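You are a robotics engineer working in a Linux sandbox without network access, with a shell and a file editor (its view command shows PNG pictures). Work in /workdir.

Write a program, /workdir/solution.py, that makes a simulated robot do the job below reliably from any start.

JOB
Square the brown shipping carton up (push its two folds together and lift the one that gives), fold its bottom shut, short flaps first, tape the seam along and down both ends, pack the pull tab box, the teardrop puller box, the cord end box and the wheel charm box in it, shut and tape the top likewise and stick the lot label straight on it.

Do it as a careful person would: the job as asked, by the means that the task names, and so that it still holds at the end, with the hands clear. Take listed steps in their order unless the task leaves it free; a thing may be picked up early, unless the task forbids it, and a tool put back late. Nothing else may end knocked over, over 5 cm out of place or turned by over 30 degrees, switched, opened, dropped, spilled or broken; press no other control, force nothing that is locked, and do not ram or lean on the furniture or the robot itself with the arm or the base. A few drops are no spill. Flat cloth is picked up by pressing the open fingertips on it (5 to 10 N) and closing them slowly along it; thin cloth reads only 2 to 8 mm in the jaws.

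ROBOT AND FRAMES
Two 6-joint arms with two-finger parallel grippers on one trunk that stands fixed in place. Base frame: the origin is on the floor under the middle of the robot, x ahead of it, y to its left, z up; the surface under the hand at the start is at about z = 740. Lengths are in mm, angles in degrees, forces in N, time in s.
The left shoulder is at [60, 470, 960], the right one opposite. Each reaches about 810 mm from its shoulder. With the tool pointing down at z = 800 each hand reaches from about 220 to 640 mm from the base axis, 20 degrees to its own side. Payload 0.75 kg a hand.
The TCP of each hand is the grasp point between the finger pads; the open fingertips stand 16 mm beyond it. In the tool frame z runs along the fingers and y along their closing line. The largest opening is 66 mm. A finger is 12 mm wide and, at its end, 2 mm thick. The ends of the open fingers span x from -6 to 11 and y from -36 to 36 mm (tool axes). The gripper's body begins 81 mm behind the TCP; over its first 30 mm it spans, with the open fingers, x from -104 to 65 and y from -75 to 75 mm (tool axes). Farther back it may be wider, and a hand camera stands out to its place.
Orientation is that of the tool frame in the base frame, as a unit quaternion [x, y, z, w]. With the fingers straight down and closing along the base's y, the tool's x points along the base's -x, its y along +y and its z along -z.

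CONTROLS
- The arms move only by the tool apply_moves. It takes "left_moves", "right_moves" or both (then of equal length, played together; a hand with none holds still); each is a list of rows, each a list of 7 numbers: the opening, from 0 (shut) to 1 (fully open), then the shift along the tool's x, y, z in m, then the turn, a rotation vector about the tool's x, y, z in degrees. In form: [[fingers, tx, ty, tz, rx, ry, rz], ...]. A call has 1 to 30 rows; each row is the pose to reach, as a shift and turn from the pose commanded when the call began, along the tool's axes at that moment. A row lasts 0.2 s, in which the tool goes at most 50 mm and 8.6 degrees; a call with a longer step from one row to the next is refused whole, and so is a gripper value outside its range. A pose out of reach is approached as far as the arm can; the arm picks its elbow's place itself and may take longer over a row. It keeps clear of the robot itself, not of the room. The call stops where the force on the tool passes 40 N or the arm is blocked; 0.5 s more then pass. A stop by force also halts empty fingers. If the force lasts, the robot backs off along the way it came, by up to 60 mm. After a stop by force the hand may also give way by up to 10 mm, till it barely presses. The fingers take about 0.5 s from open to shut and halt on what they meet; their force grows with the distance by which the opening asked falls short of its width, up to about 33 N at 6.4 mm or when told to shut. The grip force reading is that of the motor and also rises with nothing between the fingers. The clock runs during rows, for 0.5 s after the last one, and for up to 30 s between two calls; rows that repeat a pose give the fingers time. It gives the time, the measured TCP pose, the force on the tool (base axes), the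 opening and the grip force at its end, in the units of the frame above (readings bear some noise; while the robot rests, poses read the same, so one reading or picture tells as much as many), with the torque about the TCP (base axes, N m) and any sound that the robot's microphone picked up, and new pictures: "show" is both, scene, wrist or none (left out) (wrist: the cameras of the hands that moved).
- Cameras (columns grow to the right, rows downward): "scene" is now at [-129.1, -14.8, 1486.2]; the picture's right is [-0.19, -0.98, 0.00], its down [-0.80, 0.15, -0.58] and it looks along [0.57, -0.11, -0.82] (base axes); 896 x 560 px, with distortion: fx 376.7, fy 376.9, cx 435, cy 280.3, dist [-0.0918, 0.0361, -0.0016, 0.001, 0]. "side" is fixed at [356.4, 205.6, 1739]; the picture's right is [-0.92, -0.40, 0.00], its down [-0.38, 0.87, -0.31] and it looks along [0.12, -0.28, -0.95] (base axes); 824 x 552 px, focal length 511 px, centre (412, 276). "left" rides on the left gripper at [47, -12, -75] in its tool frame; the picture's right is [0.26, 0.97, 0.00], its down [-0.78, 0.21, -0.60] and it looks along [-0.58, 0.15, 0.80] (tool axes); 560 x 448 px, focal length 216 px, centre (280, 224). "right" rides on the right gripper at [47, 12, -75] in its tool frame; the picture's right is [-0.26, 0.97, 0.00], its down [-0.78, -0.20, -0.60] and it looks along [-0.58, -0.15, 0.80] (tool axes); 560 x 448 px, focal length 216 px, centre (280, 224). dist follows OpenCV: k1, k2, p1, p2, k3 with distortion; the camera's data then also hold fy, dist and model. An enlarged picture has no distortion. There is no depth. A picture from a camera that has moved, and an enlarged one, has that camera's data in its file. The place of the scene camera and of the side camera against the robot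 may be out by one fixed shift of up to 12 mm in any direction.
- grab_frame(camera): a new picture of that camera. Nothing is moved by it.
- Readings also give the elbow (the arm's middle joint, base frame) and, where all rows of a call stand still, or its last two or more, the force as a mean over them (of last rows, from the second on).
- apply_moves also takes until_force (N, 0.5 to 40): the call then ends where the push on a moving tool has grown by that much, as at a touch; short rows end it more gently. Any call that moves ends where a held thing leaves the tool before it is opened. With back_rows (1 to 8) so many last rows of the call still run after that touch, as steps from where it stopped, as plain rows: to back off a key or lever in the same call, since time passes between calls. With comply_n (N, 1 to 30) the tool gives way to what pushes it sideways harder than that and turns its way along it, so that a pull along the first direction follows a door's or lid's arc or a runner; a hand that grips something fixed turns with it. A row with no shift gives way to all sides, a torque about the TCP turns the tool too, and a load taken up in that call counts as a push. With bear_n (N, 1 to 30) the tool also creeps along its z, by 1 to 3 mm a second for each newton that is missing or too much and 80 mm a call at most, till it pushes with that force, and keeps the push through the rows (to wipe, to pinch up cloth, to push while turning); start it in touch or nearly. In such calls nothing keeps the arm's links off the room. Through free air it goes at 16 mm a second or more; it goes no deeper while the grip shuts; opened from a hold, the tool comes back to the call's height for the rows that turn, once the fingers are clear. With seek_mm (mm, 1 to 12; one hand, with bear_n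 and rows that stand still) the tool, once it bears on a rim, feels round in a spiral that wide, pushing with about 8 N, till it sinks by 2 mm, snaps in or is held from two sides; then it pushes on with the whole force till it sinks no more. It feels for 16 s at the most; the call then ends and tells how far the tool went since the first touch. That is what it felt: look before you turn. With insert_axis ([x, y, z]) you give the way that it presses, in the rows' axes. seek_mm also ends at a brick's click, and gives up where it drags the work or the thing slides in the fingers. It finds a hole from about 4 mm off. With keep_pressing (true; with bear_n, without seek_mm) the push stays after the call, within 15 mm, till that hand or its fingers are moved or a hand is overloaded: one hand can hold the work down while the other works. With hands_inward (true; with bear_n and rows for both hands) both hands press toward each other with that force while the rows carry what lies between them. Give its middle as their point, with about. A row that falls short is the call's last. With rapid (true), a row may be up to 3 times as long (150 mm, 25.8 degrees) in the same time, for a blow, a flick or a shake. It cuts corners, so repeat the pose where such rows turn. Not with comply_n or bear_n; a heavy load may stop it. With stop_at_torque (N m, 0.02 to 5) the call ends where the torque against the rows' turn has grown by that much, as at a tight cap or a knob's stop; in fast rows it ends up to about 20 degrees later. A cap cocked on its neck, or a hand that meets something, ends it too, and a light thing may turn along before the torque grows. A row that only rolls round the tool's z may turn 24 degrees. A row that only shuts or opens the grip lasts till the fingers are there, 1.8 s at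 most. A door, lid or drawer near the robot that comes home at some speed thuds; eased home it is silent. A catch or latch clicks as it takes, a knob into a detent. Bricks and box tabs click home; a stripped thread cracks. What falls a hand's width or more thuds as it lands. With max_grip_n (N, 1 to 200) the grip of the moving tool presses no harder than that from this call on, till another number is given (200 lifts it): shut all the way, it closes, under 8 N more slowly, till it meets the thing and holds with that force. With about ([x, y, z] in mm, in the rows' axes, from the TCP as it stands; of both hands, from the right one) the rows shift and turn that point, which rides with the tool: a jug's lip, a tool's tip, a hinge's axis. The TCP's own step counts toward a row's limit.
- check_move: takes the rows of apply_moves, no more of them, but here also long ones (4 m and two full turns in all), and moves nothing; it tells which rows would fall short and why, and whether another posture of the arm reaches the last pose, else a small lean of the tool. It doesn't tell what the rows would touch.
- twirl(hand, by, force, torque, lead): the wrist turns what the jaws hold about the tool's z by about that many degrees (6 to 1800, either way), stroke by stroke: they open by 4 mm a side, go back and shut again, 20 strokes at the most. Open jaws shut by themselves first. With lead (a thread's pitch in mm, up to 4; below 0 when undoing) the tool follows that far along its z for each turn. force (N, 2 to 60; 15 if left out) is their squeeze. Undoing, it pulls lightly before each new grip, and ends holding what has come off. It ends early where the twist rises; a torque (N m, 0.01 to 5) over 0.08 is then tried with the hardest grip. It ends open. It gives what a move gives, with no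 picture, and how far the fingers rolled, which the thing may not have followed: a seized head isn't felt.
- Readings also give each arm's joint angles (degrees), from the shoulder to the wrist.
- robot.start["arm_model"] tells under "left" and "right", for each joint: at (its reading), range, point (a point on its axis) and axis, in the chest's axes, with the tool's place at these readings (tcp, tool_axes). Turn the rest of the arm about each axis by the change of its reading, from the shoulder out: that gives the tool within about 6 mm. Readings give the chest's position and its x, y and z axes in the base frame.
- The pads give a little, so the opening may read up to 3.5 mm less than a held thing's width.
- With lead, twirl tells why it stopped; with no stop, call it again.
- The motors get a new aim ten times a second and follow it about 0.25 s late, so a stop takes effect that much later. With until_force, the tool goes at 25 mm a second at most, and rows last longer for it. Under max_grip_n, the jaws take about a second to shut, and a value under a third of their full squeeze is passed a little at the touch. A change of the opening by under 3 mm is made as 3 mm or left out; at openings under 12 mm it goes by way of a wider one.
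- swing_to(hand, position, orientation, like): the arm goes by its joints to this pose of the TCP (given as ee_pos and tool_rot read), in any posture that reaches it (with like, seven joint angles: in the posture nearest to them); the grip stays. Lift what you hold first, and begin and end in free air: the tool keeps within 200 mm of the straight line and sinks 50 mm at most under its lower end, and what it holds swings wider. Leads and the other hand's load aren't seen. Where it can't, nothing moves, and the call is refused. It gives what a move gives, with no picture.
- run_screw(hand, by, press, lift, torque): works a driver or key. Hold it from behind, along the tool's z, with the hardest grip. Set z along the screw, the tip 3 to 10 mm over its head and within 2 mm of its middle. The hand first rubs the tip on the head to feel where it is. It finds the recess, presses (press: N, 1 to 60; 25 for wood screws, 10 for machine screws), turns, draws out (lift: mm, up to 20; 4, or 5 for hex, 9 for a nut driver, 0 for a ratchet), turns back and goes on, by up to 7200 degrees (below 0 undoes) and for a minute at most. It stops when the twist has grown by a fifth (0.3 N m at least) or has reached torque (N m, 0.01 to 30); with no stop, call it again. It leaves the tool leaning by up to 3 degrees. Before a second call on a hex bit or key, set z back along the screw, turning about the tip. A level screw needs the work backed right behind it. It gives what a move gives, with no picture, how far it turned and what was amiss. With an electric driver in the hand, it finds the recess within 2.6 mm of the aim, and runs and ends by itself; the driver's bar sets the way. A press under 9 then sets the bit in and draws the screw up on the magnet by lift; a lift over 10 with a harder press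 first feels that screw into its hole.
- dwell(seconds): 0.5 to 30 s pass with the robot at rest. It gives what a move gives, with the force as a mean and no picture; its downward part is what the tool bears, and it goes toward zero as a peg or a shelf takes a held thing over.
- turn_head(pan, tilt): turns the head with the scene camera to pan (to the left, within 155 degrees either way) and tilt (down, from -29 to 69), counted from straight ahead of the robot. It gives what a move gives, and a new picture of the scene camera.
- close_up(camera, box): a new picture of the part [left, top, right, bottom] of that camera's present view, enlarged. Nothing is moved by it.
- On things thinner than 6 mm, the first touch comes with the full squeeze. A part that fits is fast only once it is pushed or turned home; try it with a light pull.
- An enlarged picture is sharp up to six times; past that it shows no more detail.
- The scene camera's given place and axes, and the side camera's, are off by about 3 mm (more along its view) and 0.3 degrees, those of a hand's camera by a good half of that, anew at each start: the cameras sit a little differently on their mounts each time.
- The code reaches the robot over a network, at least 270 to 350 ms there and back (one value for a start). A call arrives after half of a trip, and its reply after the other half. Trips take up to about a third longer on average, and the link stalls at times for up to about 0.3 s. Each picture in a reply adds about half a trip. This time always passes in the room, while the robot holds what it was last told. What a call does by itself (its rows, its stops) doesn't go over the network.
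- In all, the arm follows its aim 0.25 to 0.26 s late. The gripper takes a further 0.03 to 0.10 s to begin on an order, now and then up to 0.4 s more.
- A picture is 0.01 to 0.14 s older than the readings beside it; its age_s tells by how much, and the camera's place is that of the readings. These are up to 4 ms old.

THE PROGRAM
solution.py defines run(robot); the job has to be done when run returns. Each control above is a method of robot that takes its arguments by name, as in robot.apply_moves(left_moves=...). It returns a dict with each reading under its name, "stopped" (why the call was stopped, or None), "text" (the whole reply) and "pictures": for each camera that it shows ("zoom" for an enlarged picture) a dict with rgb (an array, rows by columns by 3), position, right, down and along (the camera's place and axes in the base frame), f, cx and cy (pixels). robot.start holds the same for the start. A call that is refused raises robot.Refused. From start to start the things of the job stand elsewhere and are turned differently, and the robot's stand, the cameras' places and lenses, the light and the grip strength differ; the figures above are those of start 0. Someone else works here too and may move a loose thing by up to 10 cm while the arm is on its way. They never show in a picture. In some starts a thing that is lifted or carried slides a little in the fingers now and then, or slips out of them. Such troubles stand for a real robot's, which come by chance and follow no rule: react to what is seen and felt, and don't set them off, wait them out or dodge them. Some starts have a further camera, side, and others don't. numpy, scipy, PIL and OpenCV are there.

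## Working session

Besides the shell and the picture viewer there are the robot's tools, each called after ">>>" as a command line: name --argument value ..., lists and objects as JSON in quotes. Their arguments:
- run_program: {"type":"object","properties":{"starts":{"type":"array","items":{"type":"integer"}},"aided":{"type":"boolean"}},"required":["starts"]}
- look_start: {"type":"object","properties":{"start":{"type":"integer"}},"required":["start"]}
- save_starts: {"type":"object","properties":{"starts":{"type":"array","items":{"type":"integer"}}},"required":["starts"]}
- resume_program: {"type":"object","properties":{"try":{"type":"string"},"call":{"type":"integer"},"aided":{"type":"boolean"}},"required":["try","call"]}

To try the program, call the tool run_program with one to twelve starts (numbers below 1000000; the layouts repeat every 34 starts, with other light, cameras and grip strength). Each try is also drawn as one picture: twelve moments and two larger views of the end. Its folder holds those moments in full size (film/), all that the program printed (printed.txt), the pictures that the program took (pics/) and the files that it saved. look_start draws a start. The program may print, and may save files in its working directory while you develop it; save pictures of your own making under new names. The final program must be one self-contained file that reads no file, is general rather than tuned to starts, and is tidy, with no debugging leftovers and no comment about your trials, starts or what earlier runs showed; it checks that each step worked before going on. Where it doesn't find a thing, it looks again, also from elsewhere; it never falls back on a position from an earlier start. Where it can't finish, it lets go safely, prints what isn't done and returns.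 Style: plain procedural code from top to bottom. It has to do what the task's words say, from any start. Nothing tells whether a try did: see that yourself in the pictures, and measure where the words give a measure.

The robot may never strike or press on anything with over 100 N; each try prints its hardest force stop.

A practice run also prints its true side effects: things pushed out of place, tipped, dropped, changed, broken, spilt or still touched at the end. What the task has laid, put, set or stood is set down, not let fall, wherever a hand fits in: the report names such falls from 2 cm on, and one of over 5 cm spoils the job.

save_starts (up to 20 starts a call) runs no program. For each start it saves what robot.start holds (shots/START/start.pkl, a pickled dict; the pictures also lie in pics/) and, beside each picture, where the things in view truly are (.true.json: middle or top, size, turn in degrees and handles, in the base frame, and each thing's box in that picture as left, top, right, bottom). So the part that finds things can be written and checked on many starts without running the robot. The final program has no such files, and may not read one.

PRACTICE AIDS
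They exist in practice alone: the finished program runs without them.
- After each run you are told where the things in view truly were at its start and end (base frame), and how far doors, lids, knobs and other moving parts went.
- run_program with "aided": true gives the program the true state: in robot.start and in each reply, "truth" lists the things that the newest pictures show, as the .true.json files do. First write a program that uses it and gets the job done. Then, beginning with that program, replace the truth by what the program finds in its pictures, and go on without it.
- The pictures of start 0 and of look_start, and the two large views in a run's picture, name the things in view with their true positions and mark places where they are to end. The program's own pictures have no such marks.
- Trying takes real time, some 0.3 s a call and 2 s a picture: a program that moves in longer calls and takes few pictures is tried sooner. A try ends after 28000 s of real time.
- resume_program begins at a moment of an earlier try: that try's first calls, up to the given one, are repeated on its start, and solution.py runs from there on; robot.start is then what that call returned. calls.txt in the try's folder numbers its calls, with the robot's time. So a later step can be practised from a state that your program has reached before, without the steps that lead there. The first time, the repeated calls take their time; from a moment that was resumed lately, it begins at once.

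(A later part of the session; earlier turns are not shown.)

View /workdir/v/a.png

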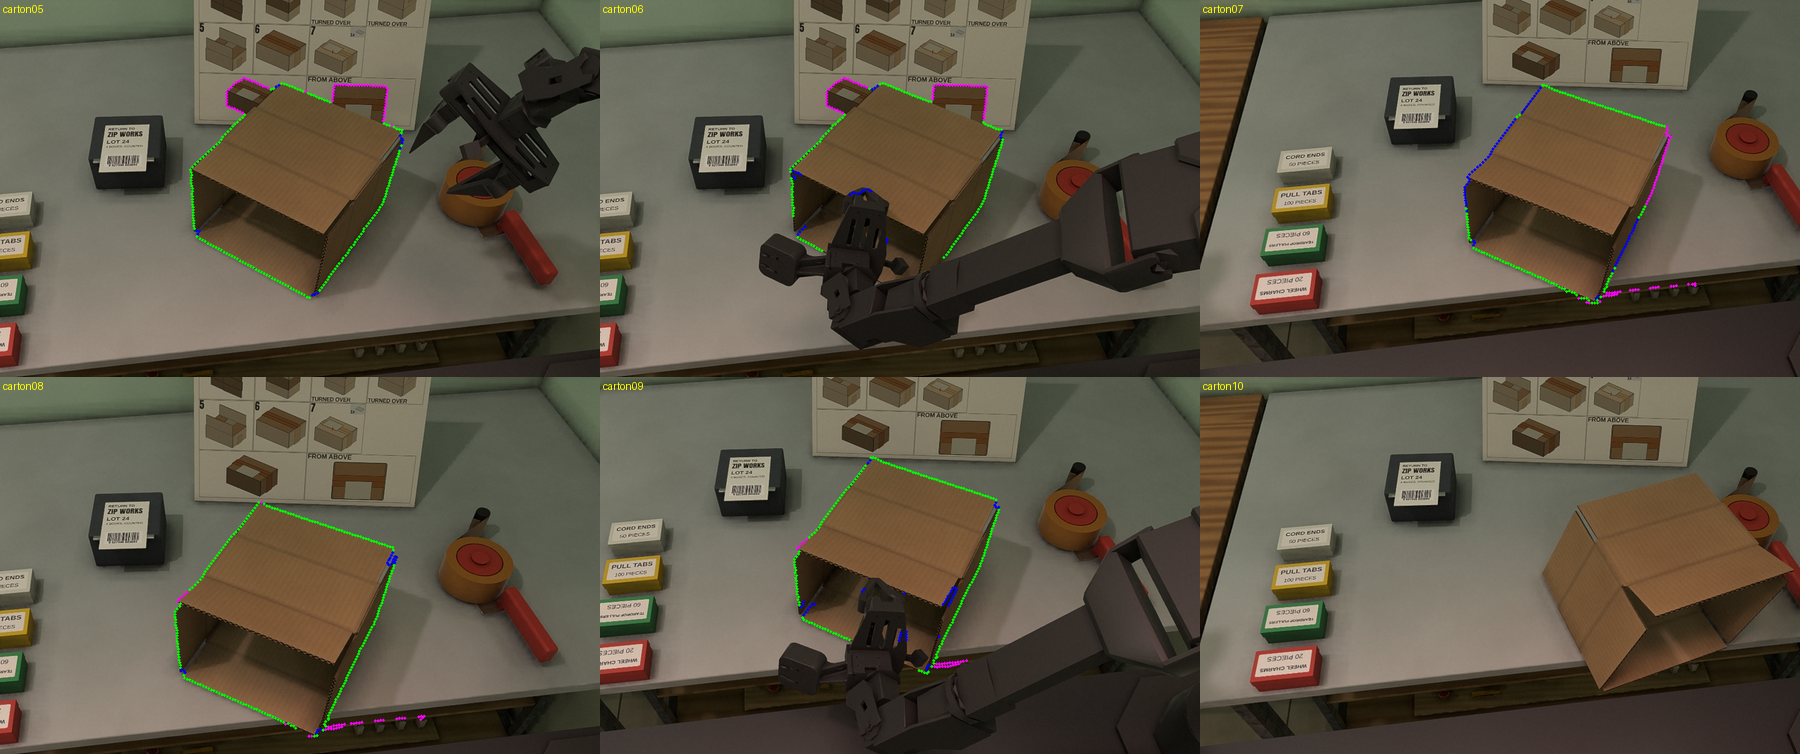

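```bash
cd /workdir && ls && wc -l dev/*.py && cat b.sh
```

```text
__pycache__
b.sh
dev
dev_bak_1400
dev_bak_1700
dev_bak_1900
dev_bak_2030
dev_bak_2215
dev_bak_2330
k.sh
l.sh
o.sh
pics
r.sh
runs
shots
solution.py
start0
v
     1 dev/_state.py
    30 dev/c1.py
    39 dev/c2.py
    55 dev/cal1.py
   380 dev/core.py
   171 dev/dbg.py
    67 dev/dry.py
    13 dev/e1.py
    14 dev/e10.py
    16 dev/e11.py
    19 dev/e12.py
    26 dev/e13.py
    29 dev/e14.py
    33 dev/e15.py
    35 dev/e16.py
    33 dev/e17.py
    27 dev/e18.py
    18 dev/e19.py
    14 dev/e2.py
     7 dev/e20.py
    37 dev/e21.py
    15 dev/e22.py
     9 dev/e23.py
     9 dev/e24.py
    14 dev/e25.py
     7 dev/e26.py
    25 dev/e27.py
    18 dev/e28.py
    26 dev/e29.py
    17 dev/e3.py
    20 dev/e30.py
    38 dev/e31.py
    26 dev/e32.py
    32 dev/e33.py
    16 dev/e34.py
    12 dev/e35.py
    38 dev/e36.py
    27 dev/e37.py
    14 dev/e38.py
    21 dev/e39.py
    18 dev/e4.py
     8 dev/e40.py
    32 dev/e41.py
    16 dev/e42.py
    17 dev/e43.py
    15 dev/e5.py
    20 dev/e6.py
    43 dev/e7.py
    16 dev/e8.py
    39 dev/e9.py
    11 dev/ed.py
    23 dev/final.py
   290 dev/find.py
    18 dev/fitk.py
    31 dev/fric.py
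     4 dev/head.py
    14 dev/kin.py
    20 dev/lay.py
   137 dev/lib0.py
    14 dev/m1.py
    53 dev/m2.py
    62 dev/main.py
    10 dev/mont.py
    12 dev/off.py
    17 dev/offl.py
    30 dev/ol.py
   509 dev/prep.py
    18 dev/rect.py
    28 dev/srch.py
    27 dev/srch2.py
    42 dev/srch3.py
   729 dev/steps.py
    11 dev/sweep.py
    48 dev/t1.py
    14 dev/t10.py
    32 dev/t11.py
    13 dev/t12.py
    10 dev/t13.py
    11 dev/t14.py
    10 dev/t15.py
    18 dev/t16.py
     9 dev/t17.py
     7 dev/t18.py
    16 dev/t19.py
    14 dev/t2.py
    11 dev/t20.py
     9 dev/t21.py
    10 dev/t22.py
    13 dev/t23.py
    19 dev/t24.py
    14 dev/t25.py
    19 dev/t26.py
    19 dev/t27.py
    23 dev/t3.py
    11 dev/t4.py
    14 dev/t5.py
    21 dev/t6.py
    23 dev/t7.py
    14 dev/t8.py
    12 dev/t9.py
    20 dev/tail.py
     7 dev/tp.py
   172 dev/vision.py
   119 dev/vision0.py
    30 dev/win.py
    19 dev/win2.py
    18 dev/win3.py
    20 dev/win4.py
    19 dev/win5.py
    15 dev/x1.py
  4655 total
#!/bin/bash
# b.sh files... : build solution.py from core + dbg + given dev files
cd /workdir; f=""; for x in "$@"; do f="$f dev/$x.py"; done; cat dev/core.py dev/dbg.py $f > solution.py; python3 -m py_compile solution.py
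```

```bash
cd /workdir && cat dev/prep.py
```

```text
# ---------------------------------------------------------------- making room

PLATE_FRONT, PLATE_TOP = 185, 846
HAND_BODY = np.vstack([block((-22, 30), (-75, 75), (-108, -81)), block([65], (-24, 24), (-95, -73)), block([-104], (-22, 22), (-140, -100))])
OPEN_FINGERS = np.vstack([block((-3 - .33 * d, 8 + .27 * d), (-35 - .35 * d, 35 + .35 * d), [16 - d]) for d in range(0, 80, 10)])
LIP_PLACES, HOOK_X, SQUARE = (0, 25, 50), -35, 85.5


def outline(pose, xs, ys):
    """A rectangle on the table, by its corners in order."""
    return at(pose, [(xs[0], ys[0], 0), (xs[1], ys[0], 0), (xs[1], ys[1], 0), (xs[0], ys[1], 0)])[:, :2]


def apart(a, b):
    """The gap between two such rectangles; below zero they overlap."""
    gaps_found = []
    for one, other in ((a, b), (b, a)):
        normal = (np.roll(one, -1, 0) - one)[:, ::-1] * [1, -1]
        normal /= np.linalg.norm(normal, axis=1, keepdims=True)
        gaps_found.append(((other @ normal.T).min(0) - (one * normal).sum(1)).max())
    return max(gaps_found)


def feeder_outline():
    return outline(seen['label'], (-58, 88), (-61, 61))


def gun_outlines():
    return [outline(seen['tape gun'], *sides) for sides in (((-16, 92), (-30, 48)), ((-1, 77), (-45, 63)), ((-154, 0), (-31, -6)),
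                                                           ((-35, 155), (-64, 25)))]


def hook(pose, angle, out=0):
    """Place and orientation for the right finger that holds the right fold up while the walls stand at that angle."""
    fold = vec(HOOK_X, -110 - 150 * cosd(angle) - 4 * sind(angle), 744 + 150 * sind(angle) - 4 * cosd(angle))
    under, slope = np.interp(angle, [2, 25], [4, 14]), max(angle, 54)
    return (at(pose, fold + under * vec(0, cosd(slope), -sind(slope)) - out * vec(0, sind(slope), cosd(slope))),
            rz(pose[2]) @ rx(np.interp(angle, [60, 150], [30, 50])) @ DOWN)


def lip_hold(pose, x, y, z):
    """Place and orientation for the shut left fingers, leaning back so that the upper layer can rise past them."""
    return at(pose, [x, y, z]), rz(pose[2]) @ ry(-48) @ rx(-10) @ rz(-79) @ DOWN


def far_things():
    """Points of whatever stands behind the flat carton, told by its sharp edges."""
    x, y = seen['label'][:2]
    view = look('scene', block((x, x + 200), (y - 550, y), [TABLE]), 0)
    dy, dx = np.gradient(overhead(view, cv2.GaussianBlur(np.log(view['light']), (0, 0), 1.5), (x + 230, y - 320, 0), TABLE, 220, 2), 2)
    points = np.argwhere(np.hypot(dx, dy)[:, :90] > .025)[::5, ::-1] * 2.0 + [x + 10, y - 540]
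    known = [outline(seen['flat carton'], (-140, 145), (-280, 130)), outline(seen['tape gun'], (-160, 240), (-140, 80))]
    return vec([(x + 200, y)] + [p for p in points if all(cv2.pointPolygonTest(k.astype(np.float32), tuple(p), False) < 0 for k in known)])


def room_round(pose, ys):
    """The gap between the carton, reaching that far to its right and left, and the other things."""
    beyond = (site['behind'] - pose[:2]) @ rz(pose[2])[:2, :2]
    return min(np.maximum(beyond[:, 0] - 122, beyond[:, 1] - ys[1] - 30).min(),
               *[apart(outline(pose, (-122, 122), ys), thing) for thing in site['things']])


def lip_room(pose, y):
    return min(hand_room(*lip_hold(pose, -129, y, 742)), hand_room(*lip_hold(pose, -112, y, 739)))


def squaring_room(pose):
    """The least room, in mm, that the arms, the table and the other things leave for squaring the carton at a pose."""
    return min(max(lip_room(pose, y) - y / 5 for y in LIP_PLACES), room_round(pose, (-262, 198)),
               555 - np.linalg.norm(at(pose, [HOOK_X, -170, 1000]) - arm['right']['shoulder']),
               at(pose, [(-125, -265, 0), (HOOK_X - 30, -373, 0)])[:, 0].min() - PLATE_FRONT,
               at(pose, [(-140, 50, 0), (-125, 0, 0), (HOOK_X - 10, -275, 0)])[:, 0].min() - site['front'],
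               *[apart(outline(pose, (HOOK_X - 25, HOOK_X + 25), (-360, -260)), thing) for thing in site['things']])


def squaring_pose():
    """A pose with room for squaring, near to where the flat carton lies."""
    def merit(pose):
        return min(squaring_room(pose), 15) - np.linalg.norm((pose - seen['flat carton']) * [1, 1, 3]) / 30

    best = max([seen['flat carton'], *block(range(400, 540, 20), range(-280, 0, 20), range(-36, 10, 9))], key=merit)
    for step in (10, 5):
        best = max(best + block(*[(-step, 0, step)] * 3) * [1, 1, .45], key=merit)
    return best


def drag_flat_carton(goal):
    """Slides the flat carton to the goal under the right fingertips, which twist the farther the more they slip on it."""
    def press(place, z, push=(0, 0, 0)):
        return to(at(place, [0, -120, z]), rz(between(pose[2], place[2], twist)) @ DOWN, 1, push)

    def fits(pose, slack):
        return squaring_room(pose) > min(squaring_room(goal), 12) - slack

    def path(detour):
        middle = (pose + goal) / 2 + detour * [1, 1, (goal - pose)[2] / 100]
        return [between(a, b, f) for a, b in ((pose, middle), (middle, goal)) for f in (1 / 3, 2 / 3, 1)]

    arm['right']['contact'] = TIP
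    pose, twist = find('flat carton'), 1
    for _ in range(10):
        if fits(pose, 5):
            return
        way = path(max(block(*[range(-60, 61, 30)] * 3), key=lambda detour: sum(
            min(room_round(p, (-260, 110)), 6) for p in path(detour)) - np.linalg.norm(detour) / 20))
        go('right', via('right', *press(pose, 860)[:3]))
        if moved(pose, find('flat carton')) > 6:
            pose = seen['flat carton']
            continue
        go('right', press(pose, 765), step=25)
        go('right', [press(pose, 749), press(pose, 749, -5 * UP), to()], step=5)
        pulls = [3 * unit(at(b, [0, -120, 0]) - at(a, [0, -120, 0]) + UP) - 5 * UP for a, b in zip([pose] + way, way)]
        go('right', [press(p, 749, pull) for p, pull in zip(way, pulls)] + [to(), to(), to(push=-2 * UP)], step=8, turn=2.5)
        go('right', [press(goal, 753), press(goal, 765), press(goal, 900)], step=25)
        seen['flat carton'] = goal
        flat_report('dragged', goal)
        was, pose = pose, find('flat carton')
        turned = (pose[2] - was[2]) / (goal[2] - was[2]) if abs(goal[2] - was[2]) > 5 else 1
        twist = np.clip(twist / np.clip(turned, .4, 1.5), 1, 1.7)
    require(fits(pose, 15), 'the flat carton could not be slid to a free place')


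def survey():
    """Finds the things, moves the gun aside, and chooses where on the table to work."""
    site['front'], site['left'] = table_edges()
    for name in ('label', *BOXES):
        find(name)
    site['gun'] = find('tape gun')
    if site['gun'][1] > -505:
        attempt(move_gun, vec(site['gun'][0], -535, site['gun'][2]))
    site.update(things=gun_outlines() + [feeder_outline()], behind=far_things(),
                hand=np.vstack([HAND_BODY, body_as_read(*lip_hold(vec(430, -130, -20), -120, 25, 745))]))
    site['squaring'], ahead = squaring_pose(), np.clip(site['front'] - 305, 0, 20)
    site.update(standing=vec(385 + ahead, -45, 0), taping=vec(378 + ahead, -94 + ahead / 2, 21),
                packing=vec(min(375 + ahead, seen['label'][0] - 192), 50, -2),
                work=[outline((0, 0, 0), (0, 900), (-400, 150)), outline((0, 0, 0), (0, 500), (-400, 228)),
                      outline(site['squaring'], (-130, 130), (0, 200))])
    note('site', site['squaring'], seen['flat carton'], site['front'], site['left'])


# ---------------------------------------------------------------- boxes

HEMMED_IN = 500


def box_outline(pose):
    return outline(pose, (-45, 45), (-26, 26))


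def box_grip(pose, floor, lean, low, tilt=0):
    """Place and orientation of fingertips that hold a box that low, leaning along it, with the box rocked on an edge by tilt."""
    edge = 26 * np.sign(tilt)
    return (at(pose, vec(0, -edge, floor) + rx(tilt) @ [15 - (lean - 20) * .8, edge, low]),
            rz(pose[2]) @ rx(tilt) @ ry(-lean) @ DOWN)


def body_as_read(p, R):
    """The left hand's body about a pose as the robot itself reckons it, which keeps that off its base plate."""
    a = arm['left']
    q = posture('left', p, R)
    (p0, R0, _, _), (p1, R1, _, _) = forward('left', q), forward('left', q - a['offset'])
    return (HAND_BODY @ R1.T + p1 - p0 - a['shift']) @ R0


def hand_room(p, R):
    """The room, in mm, that a pose of the left fingertips leaves to the base plate and to the end of the arm's easy reach."""
    body = (site['hand'] - TIP) @ R.T + p
    return min(np.maximum(body[:, 0] - PLATE_FRONT, body[:, 2] - PLATE_TOP).min(),
               570 - np.linalg.norm(p - 216 * R[:, 2] - arm['left']['shoulder']))


def strain(p, R):
    """How awkward a pose of the left fingertips is for the arm; under 100 it is easy."""
    cramped = 8 * max(0, 10 - hand_room(p, R))
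    if cramped > 300:
        return 1000
    p = p - R @ TIP
    q, miss = inverse('left', p, R, posture('left', p, R))
    return (cramped + 50 * miss + abs(q[5]) / 2 + abs(q[3]) / 4 + 5 * max(0, 30 - q[4])
            + 10 * max(0, abs(q[3]) - 150, abs(q[5]) - 150))


def finger_room(name, p, R, out):
    """The gap that the open fingers leave to the other boxes and the feeder on their way to a grip, which ends against out."""
    way = [p, p + 18 * out] + [p + between(36 * out, -85 * R[:, 2], f) for f in (0, .25, .5, .75)]
    points = np.vstack([(OPEN_FINGERS - TIP) @ R.T + place for place in way])
    solids = [(seen[other], (45, 26, TABLE + BOX_HEIGHT)) for other in BOXES if other != name and other in seen]
    solids += [(seen['label'], (58, 39, LABEL_LEVEL + 2)), (shifted(seen['label'], 24, 0), (64, 61, LABEL_LEVEL + 2))]
    return min((np.abs((points - at(pose, [0, 0, 0])) @ rz(pose[2])) - reach).max(1).min() for pose, reach in solids)


def grip_place(pose, lean, low, tilt):
    """Place and orientation of the fingertips for picking a box off the table, and the direction that they come from."""
    p, R = box_grip(pose, TABLE, lean, low, tilt)
    return p + .45 * tilt * rz(pose[2])[:, 1], R, rz(pose[2]) @ rx(tilt) @ UP


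def easiest_grip(name, pose, low, leans=(20,), tilts=(0,)):
    """How awkward the best grip on a box is, and that grip: the box's pose (maybe turned by half), lean and tilt."""
    grips = []
    for way in (pose, pose + [0, 0, 180]):
        for lean, tilt, _ in block(leans, tilts, [0]):
            room = min(finger_room(name, *grip_place(way, lean, low, tilt)), apart(box_outline(pose), feeder_outline()) + 3)
            cost = 2 * HEMMED_IN if room < -1 else strain(*box_grip(way, TABLE + 10, lean, 10, tilt)) + HEMMED_IN * (room < 4 - low / 5)
            grips.append((cost + 12 * max(0, 7 - room) + lean - 20 + 2.5 * abs(tilt), way, lean, tilt))
    return min(grips, key=lambda grip: grip[0])


def crowds_carton(pose):
    """Tells whether a box has come so near the standing carton that the hand would strike that."""
    return (bool(carton) and parking_room(pose, site['work']) < 0
            and apart(box_outline(pose), outline(carton['pose'], (-78, 78), (-114, 114))) < 75)


def take_box(name, low, height, leans=(20,), tilts=(0,)):
    """Picks a box up by its long sides and lifts it by that height."""
    a = arm['left']
    a['contact'] = TIP
    grip = []

    def place_over(pose):
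        cost, *grip[:] = easiest_grip(name, pose, low, leans, tilts)
        require(cost < 2 * HEMMED_IN and not crowds_carton(pose), f'there is no room to grip the {name}')
        p, R = box_grip(grip[0], TABLE, grip[1], 10, grip[2])
        return p - 85 * R[:, 2], R

    for tries_left in (2, 1, 0):
        pose = hover(name, 'left', place_over)
        was, lean, tilt = grip
        box_report('hover', name, was, pose)
        pose = vec(*pose[:2], was[2] + upper_side(pose[2] - was[2]))
        p, R, out = grip_place(pose, lean, low, tilt)
        go('left', to(p + (46 - low) * out, R))
        settle('left')
        now = glance(name, 'left', pose)
        note('last look', name[:5], None if now is None else moved(pose, now))
        if not tries_left or now is not None and moved(pose, now) < 6:
            break
        go('left', to(p - 85 * R[:, 2]))
    go('left', [to(p)] + SHUT_JAWS + [to(), to()], step=10, max_grip_n=14)
    if not 46 < a['width'] < 56 + abs(tilt) / 4:
        raise Trouble(f'the {name} was not gripped')
    a['holds'] = name
    go('left', [to(p + 15 * UP), to(p + height * UP)], step=20)
    box_report('lifted', name)


def put_box(pose, floor, clear, lean, low, tilt=0):
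    """Sets the held box down there, from that height; tilted, it lands on one edge and rocks flat."""
    p, R = box_grip(pose, floor, lean, low, tilt)
    above, out = vec(p[0], p[1], clear), rz(pose[2]) @ rx(tilt) @ UP
    go('left', via('left', above, R))
    settle('left')
    box_report('above', arm['left']['holds'])
    go('left', [to(p + 18 * UP)], step=15)
    go('left', [to(p + UP), to()], step=5)
    arm['left']['holds'] = None
    go('left', [to(p + 2 * UP, g=.92), to(), to(), to(p + 25 * out), to(above + 9 * (out - UP))], step=20)
    go('left', to(g=1), max_grip_n=200)


def parking_room(pose, zones):
    return min(apart(box_outline(pose), zone) for zone in zones)


def neighbours(name):
    return [box_outline(seen[other]) for other in BOXES if other != name and other in seen] + [feeder_outline()]


def slide_box(name):
    """Slides a box that the open fingers can't get round to a freer place, under the shut fingertips."""
    def press(pose, z):
        outward = unit(np.r_[pose[:2] - arm['left']['shoulder'][:2], 0])
        return vec(*pose[:2], TABLE + BOX_HEIGHT + z), leaning(outward, 22, np.cross(UP, outward))

    def merit(place):
        passing = min(parking_room(between(pose, place, f), others) for f in (.2, .4, .6, .8, 1))
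        on_table = min(place[0] - max(site['front'] + 30, 280), site['left'] - 40 - place[1])
        fingers = max(finger_room(name, *grip_place(place + [0, 0, turn], 20, 10, 0)) for turn in (0, 180))
        return (min(parking_room(place, neighbours(name)), 35) + 2 * min(fingers, 10) + min(on_table, 0) - moved(pose, place) / 8
                - 100 * (passing < min(parking_room(pose, others), 5) - 1))

    arm['left']['contact'] = TIP
    pose = hover(name, 'left', lambda pose: (press(pose, 75)[0] - 20 * press(pose, 0)[1][:, 2], press(pose, 0)[1]))
    others = neighbours(name) + [outline(carton['pose'], (-80, 80), (-116, 116)) if carton else outline(seen['flat carton'], (-121, 121), (-261, 111))]
    place = max(pose + block(range(-70, 71, 10), range(-70, 71, 10), [0]), key=merit)
    pull = 2 * unit(np.r_[(place - pose)[:2], 1]) - 4 * UP
    go('left', [to(*press(pose, 55), 0), to(), to(), to(*press(pose, 12))], step=15)
    settle('left')
    go('left', [to(*press(pose, 0)), to(push=-4 * UP), to(), to(press(place, 0)[0], push=pull), to(), to(push=SLACK), to(press(place, 15)[0])], step=5)
    go('left', to(press(place, 90)[0]))
    seen[name] = place
    box_report('slid', name, place)


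def park_box(name):
    """Sees to it that a box stands on the left, clear of the work and easy to grip."""
    pose, leans, tilts = find(name), (20, 35), (0, -10, 10, -20, 20)
    if parking_room(pose, site['work']) > 0 and easiest_grip(name, pose, 20)[0] < 170:
        return
    if easiest_grip(name, pose, 10, leans, tilts)[0] >= HEMMED_IN:
        slide_box(name)
        pose = find(name)
    lean = easiest_grip(name, pose, 10, leans, tilts)[2]
    places = sorted(block(range(290, 620, 3), range(200, 480, 10), [90]), key=lambda place: place[0] + abs(place[1] - 290) / 3)
    for gap, place in product((np.clip((400 - site['front']) / 3, 28, 33), 28), places):
        corners = box_outline(place)
        if (corners[:, 0].min() > site['front'] + 5 and corners[:, 1].max() < site['left'] - 5 and parking_room(place, site['work']) > 5
                and parking_room(place, neighbours(name)) > gap and easiest_grip(name, place, 10, [lean])[0] < 150):
            break
    else:
        raise Trouble(f'there is no place for the {name}')
    passing = min(apart(outline(between(pose, place, f), (-50, 50), (-50, 50)), feeder_outline()) for f in (0, .2, .4, .6, .8))
    height = 72 if passing > 15 else 104
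    take_box(name, 10, height, [lean], tilts)
    put_box(easiest_grip(name, place, 10, [lean])[1], TABLE, TABLE + 12 + height, lean, 10)
    seen[name] = place
    box_report('parked', name, place)
    go('left', to(vec(*aim('left')[:2], 860)))
    require(parking_room(find(name, 'left'), site['work']) > -5, f'the {name} is still in the way')


def park_boxes():
    """Parks the boxes, the freest and farthest left first."""
    waiting = list(BOXES)
    while waiting:
        name = max(waiting, key=lambda name: min(finger_room(name, *grip_place(seen[name], 20, 10, 0)), 8) + seen[name][1] / 100)
        attempt(park_box, name)
        waiting.remove(name)
    rest('left')


# ---------------------------------------------------------------- squaring

def tube(shape):
    """The opened carton on its side: shape is its pose and the angle of its end walls."""
    base = block((-120, 120), np.array([-1, 1]) * (111 + 3 * sind(shape[3])), [741])
    return [at(shape, np.vstack([base, base + [0, -150 * cosd(shape[3]), 4 + 152 * sind(shape[3])]]))]


def follow_tube():
    """Looks again at the lying carton, flat or opened, and gives its pose."""
    if seen['tube'][3] > 10:
        seen['tube'] = see_carton(tube, [15, 15, 8, 15], seen['tube'])
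    else:
        pose = glance('flat carton', 'scene', seen['tube'][:3])
        require(pose is not None, 'the flat carton is not where it was')
        seen['tube'] = np.r_[pose, 2]
    return seen['tube'][:3]


def hold_lip(pose, y):
    """Presses the left fingers on the narrow lip by which the carton's lower layer stands out."""
    go('left', to(*lip_hold(pose, -129, y + 15, 762)), step=20)
    go('left', to(*lip_hold(pose, -129, y + 15, 750)), step=5)
    require(feel({'left': -UP}, hold=2), 'the table was not felt')
    table, lift, ahead = point('left')[2], 6.5, rz(pose[2])[:, 0]
    for _ in range(4):
        go('left', [to(*lip_hold(pose, -129, y + 15, table + lift + 9), push=SLACK), to(), to(g=0), to(), to(*lip_hold(pose, -128, y, table + lift)), to()], step=5)
        settle('left')
        go('left', [to(*lip_hold(pose, -116, y, table + lift)), to(*lip_hold(pose, -113, y, table + lift - 3))], step=3)
        note('lip in', y, point('left')[2] - table)
        feel({'left': unit(.35 * ahead - UP)}, hold=5)
        height = point('left')[2] - table
        note('lip', table, lift, height)
        if 2 < height < 6:
            go('left', [to(push=2 * ahead - 10 * UP), to()])
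            if lag('left')[2] < 3:
                return
        lift += -2 if height > 6 else 1
        leave_lip()
        pose = follow_tube()
    raise Trouble('the lip of the carton was not felt')


def leave_lip():
    """Rolls the left fingertips, which frees them where they have dug into the card, and takes them off it."""
    lip, R = point('left'), arm['left']['R']
    for roll in (40, 60, -40):
        go('left', [to(lip, push=-2 * UP), to(R=R @ rz(roll)), to(), to(push=SLACK), to(lip + 22 * UP), to()], step=5)
        note('off lip', lag('left'))
        if np.linalg.norm(lag('left')) < 5.5:
            return
    raise Trouble('the carton clings to the left fingers')


def hold_flap(pose, y):
    """Presses the left fingers on the lower flap, which the opened carton has laid bare."""
    go('left', [to(*lip_hold(pose, -130, y, 764)), to(*lip_hold(pose, -115, y, 757))], step=15)
    settle('left')
    require(feel({'left': -UP}, hold=5), "the carton's flap was not felt")
    go('left', [to(push=-9 * UP), to()])


def leave_tube(pose, y, low):
    """Takes the left fingers off the squared carton while the right hand holds it down, as the card may cling to them."""
    across = rz(pose[2])[:, 1]
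    go('right', [to(aim('right') - 10 * across + 50 * UP), to(at(pose, [HOOK_X, -10, 918]) + low)])
    go('right', [to(at(pose, [HOOK_X, -10, 897]) + low), to(push=-4.5 * UP), to()], step=5)
    flat_report('held')
    leave_lip()
    go('left', to(*lip_hold(pose, -150, y + 60, 900)), step=20)
    flat_report('off')
    go('right', [to(push=SLACK), to(aim('right') + 30 * UP), to(at(pose, [HOOK_X, -225, 975]))], step=20)
    rest('left')
    flat_report('left')
    follow_tube()
    require(seen['tube'][3] > SQUARE - 4, 'the carton fell back')


def square_carton():
    """Holds the left fold's side down, pushes the right fold toward it and lifts that until the carton stays square."""
    if 'tube' in seen:
        rest(*HANDS)
        seen['tube'] = see_carton(tube, [30, 30, 15, 15], *[np.r_[seen['tube'][:3], angle] for angle in (3, 30, 55, 80)])
        seen['flat carton'] = seen['tube'][:3]
        if seen['tube'][3] > SQUARE:
            return
    if 'tube' not in seen or seen['tube'][3] <= 10:
        drag_flat_carton(site['squaring'])
        seen['tube'] = np.r_[seen['flat carton'], 2]
    arm['left']['contact'], arm['right']['contact'] = vec(6, 2, 16), vec(2.5, -33, 16)
    pose, angle = seen['tube'][:3], seen['tube'][3]
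    y = max(LIP_PLACES, key=lambda y: min(lip_room(pose, y), 18) - y / 8)
    fold, R = hook(pose, angle)
    beside = -22 * rz(pose[2])[:, 1]
    move(via('left', *lip_hold(pose, -135, y + 40, 850), 0), via('right', fold + beside + 105 * UP, R, 1))
    require(moved(pose, follow_tube()) < (15 if angle > 10 else 6), 'the carton was moved')
    (hold_lip if angle < 25 else hold_flap)(pose, y)
    pose, low, seat = follow_tube() if angle <= 10 else pose, 0, point('left')[2]
    across = rz(pose[2])[:, 1]

    def sweep(start, end, push):
        angles = np.linspace(start, end, int(abs(end - start) / 5.5) + 2)
        go('right', [to(hook(pose, a)[0] + low, hook(pose, a)[1], push=push * across) for a in angles], step=10)

    was_flat = angle <= 10
    if not was_flat:
        go('right', to(hook(pose, angle)[0] + beside), step=15)
    else:
        go('right', [to(at(pose, [HOOK_X, -272, 765]))], step=20)
        go('right', [to(at(pose, [HOOK_X, -272, 750]))], step=5)
        feel({'right': -UP}, hold=2)
        low, angle = (point('right')[2] - TABLE) * UP, 45
        under = hook(pose, 2, -1)[0] + low
        go('right', [to(vec(*aim('right')[:2], under[2]), push=SLACK), to(), to(under, push=1.5 * across)], step=3)
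        sweep(5, 40, 1)
        flat_report('40')
        seen['tube'][3] = 40
        follow_tube()
        if seen['tube'][3] < 28 or point('left')[2] < seat - 2:
            sweep(35, 5, 0)
            raise Trouble('the carton did not open')
    for fold_count in range(1, 6):
        sweep(angle, 110, 1)
        note('seat', point('left')[2] - seat)
        if point('left')[2] > seat - 2:
            go('right', [to(hook(pose, a)[0] + low, hook(pose, a)[1], push=1.5 * across - down * UP)
                         for a, down in ((116, 1), (122, 2), (128, 4), (134, 7))] + [to()] * 10, step=10)
            flat_report('top')
            sweep(130, 110, 0)
        sweep(105, 70, 0)
        flat_report('rest')
        seen['tube'][3], angle = 86, 70
        pose = follow_tube()
        note('seat', point('left')[2] - seat)
        require(seen['tube'][3] < 100, 'the carton caught on the hand')
        held = point('left')[2] > seat - 2
        if seen['tube'][3] > SQUARE - max(0, fold_count - 2) and not (was_flat and held and fold_count == 1):
            break
        require(held, 'the left fingers slipped off the carton')
    else:
        raise Trouble('the carton does not stay square')
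    leave_tube(pose, y, low)


def stand_carton_up(goal):
    """Pinches the upper flap of the carton's bottom and stands the carton on its head at the goal."""
    def pinch(Q, middle, bend=0, back=0):
        R = ry(bend) @ axes([cosd(30), sind(30), 0], -UP)
        return middle + Q @ ([-46, 0, 76.5] + ry(bend) @ [-62, 0, 0] - back * R[:, 2]), Q @ R

    a = arm['right']
    a['contact'] = PAD
    shape = seen['tube'] = see_carton(tube, [40, 40, 20, 5], seen['tube'])
    lying, middle = rz(shape[2]), at(shape, [0, -75 * cosd(shape[3]), 818])
    p, R = pinch(lying, middle, 15, 45)
    go('right', via('right', p + 60 * UP, R, .8) + [to(p - 4 * UP)])
    tops = [shifted(s, 0, -150 * cosd(s[3])) for s in (shape, see_carton(tube, [30, 30, 15, 5], shape))]
    require(moved(*tops) < 12, 'the carton was moved')
    go('right', [to(pinch(lying, middle, 15)[0] - 8 * UP), to(g=.4), to(*pinch(lying, middle, 15), 0), to(), to(), to()], step=15)
    if a['width'] < .8:
        raise Trouble("the carton's flap was not gripped")
    a['holds'] = 'carton'
    go('right', to(*pinch(lying, middle + 25 * UP, 5)), step=10)
    upright, halfway = rz(goal[2]) @ ry(90), vec(goal[0], middle[1], 862)
    turn = rotvec(upright @ lying.T)
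    go('right', [to(*pinch(rot(turn * f) @ lying, between(middle, halfway, f) + (10 + 40 * sind(162 * f)) * UP)) for f in (.25, .5, .75, 1)]
       + [to(*pinch(upright, vec(*goal[:2], 880)))], step=25, turn=5)
    go('right', [to(*pinch(upright, vec(*goal[:2], 859))), to()], step=6)
    a['holds'] = None
    go('right', [to(g=.6), to(), to(), to(aim('right') - 55 * a['R'][:, 2])], step=15)
    stand_at(goal)
    carton.update(top=BOTTOM, bent={})
    rest('right')
    locate()
    require(moved(goal, carton['pose']) < 60, 'the carton does not stand where it should')
```

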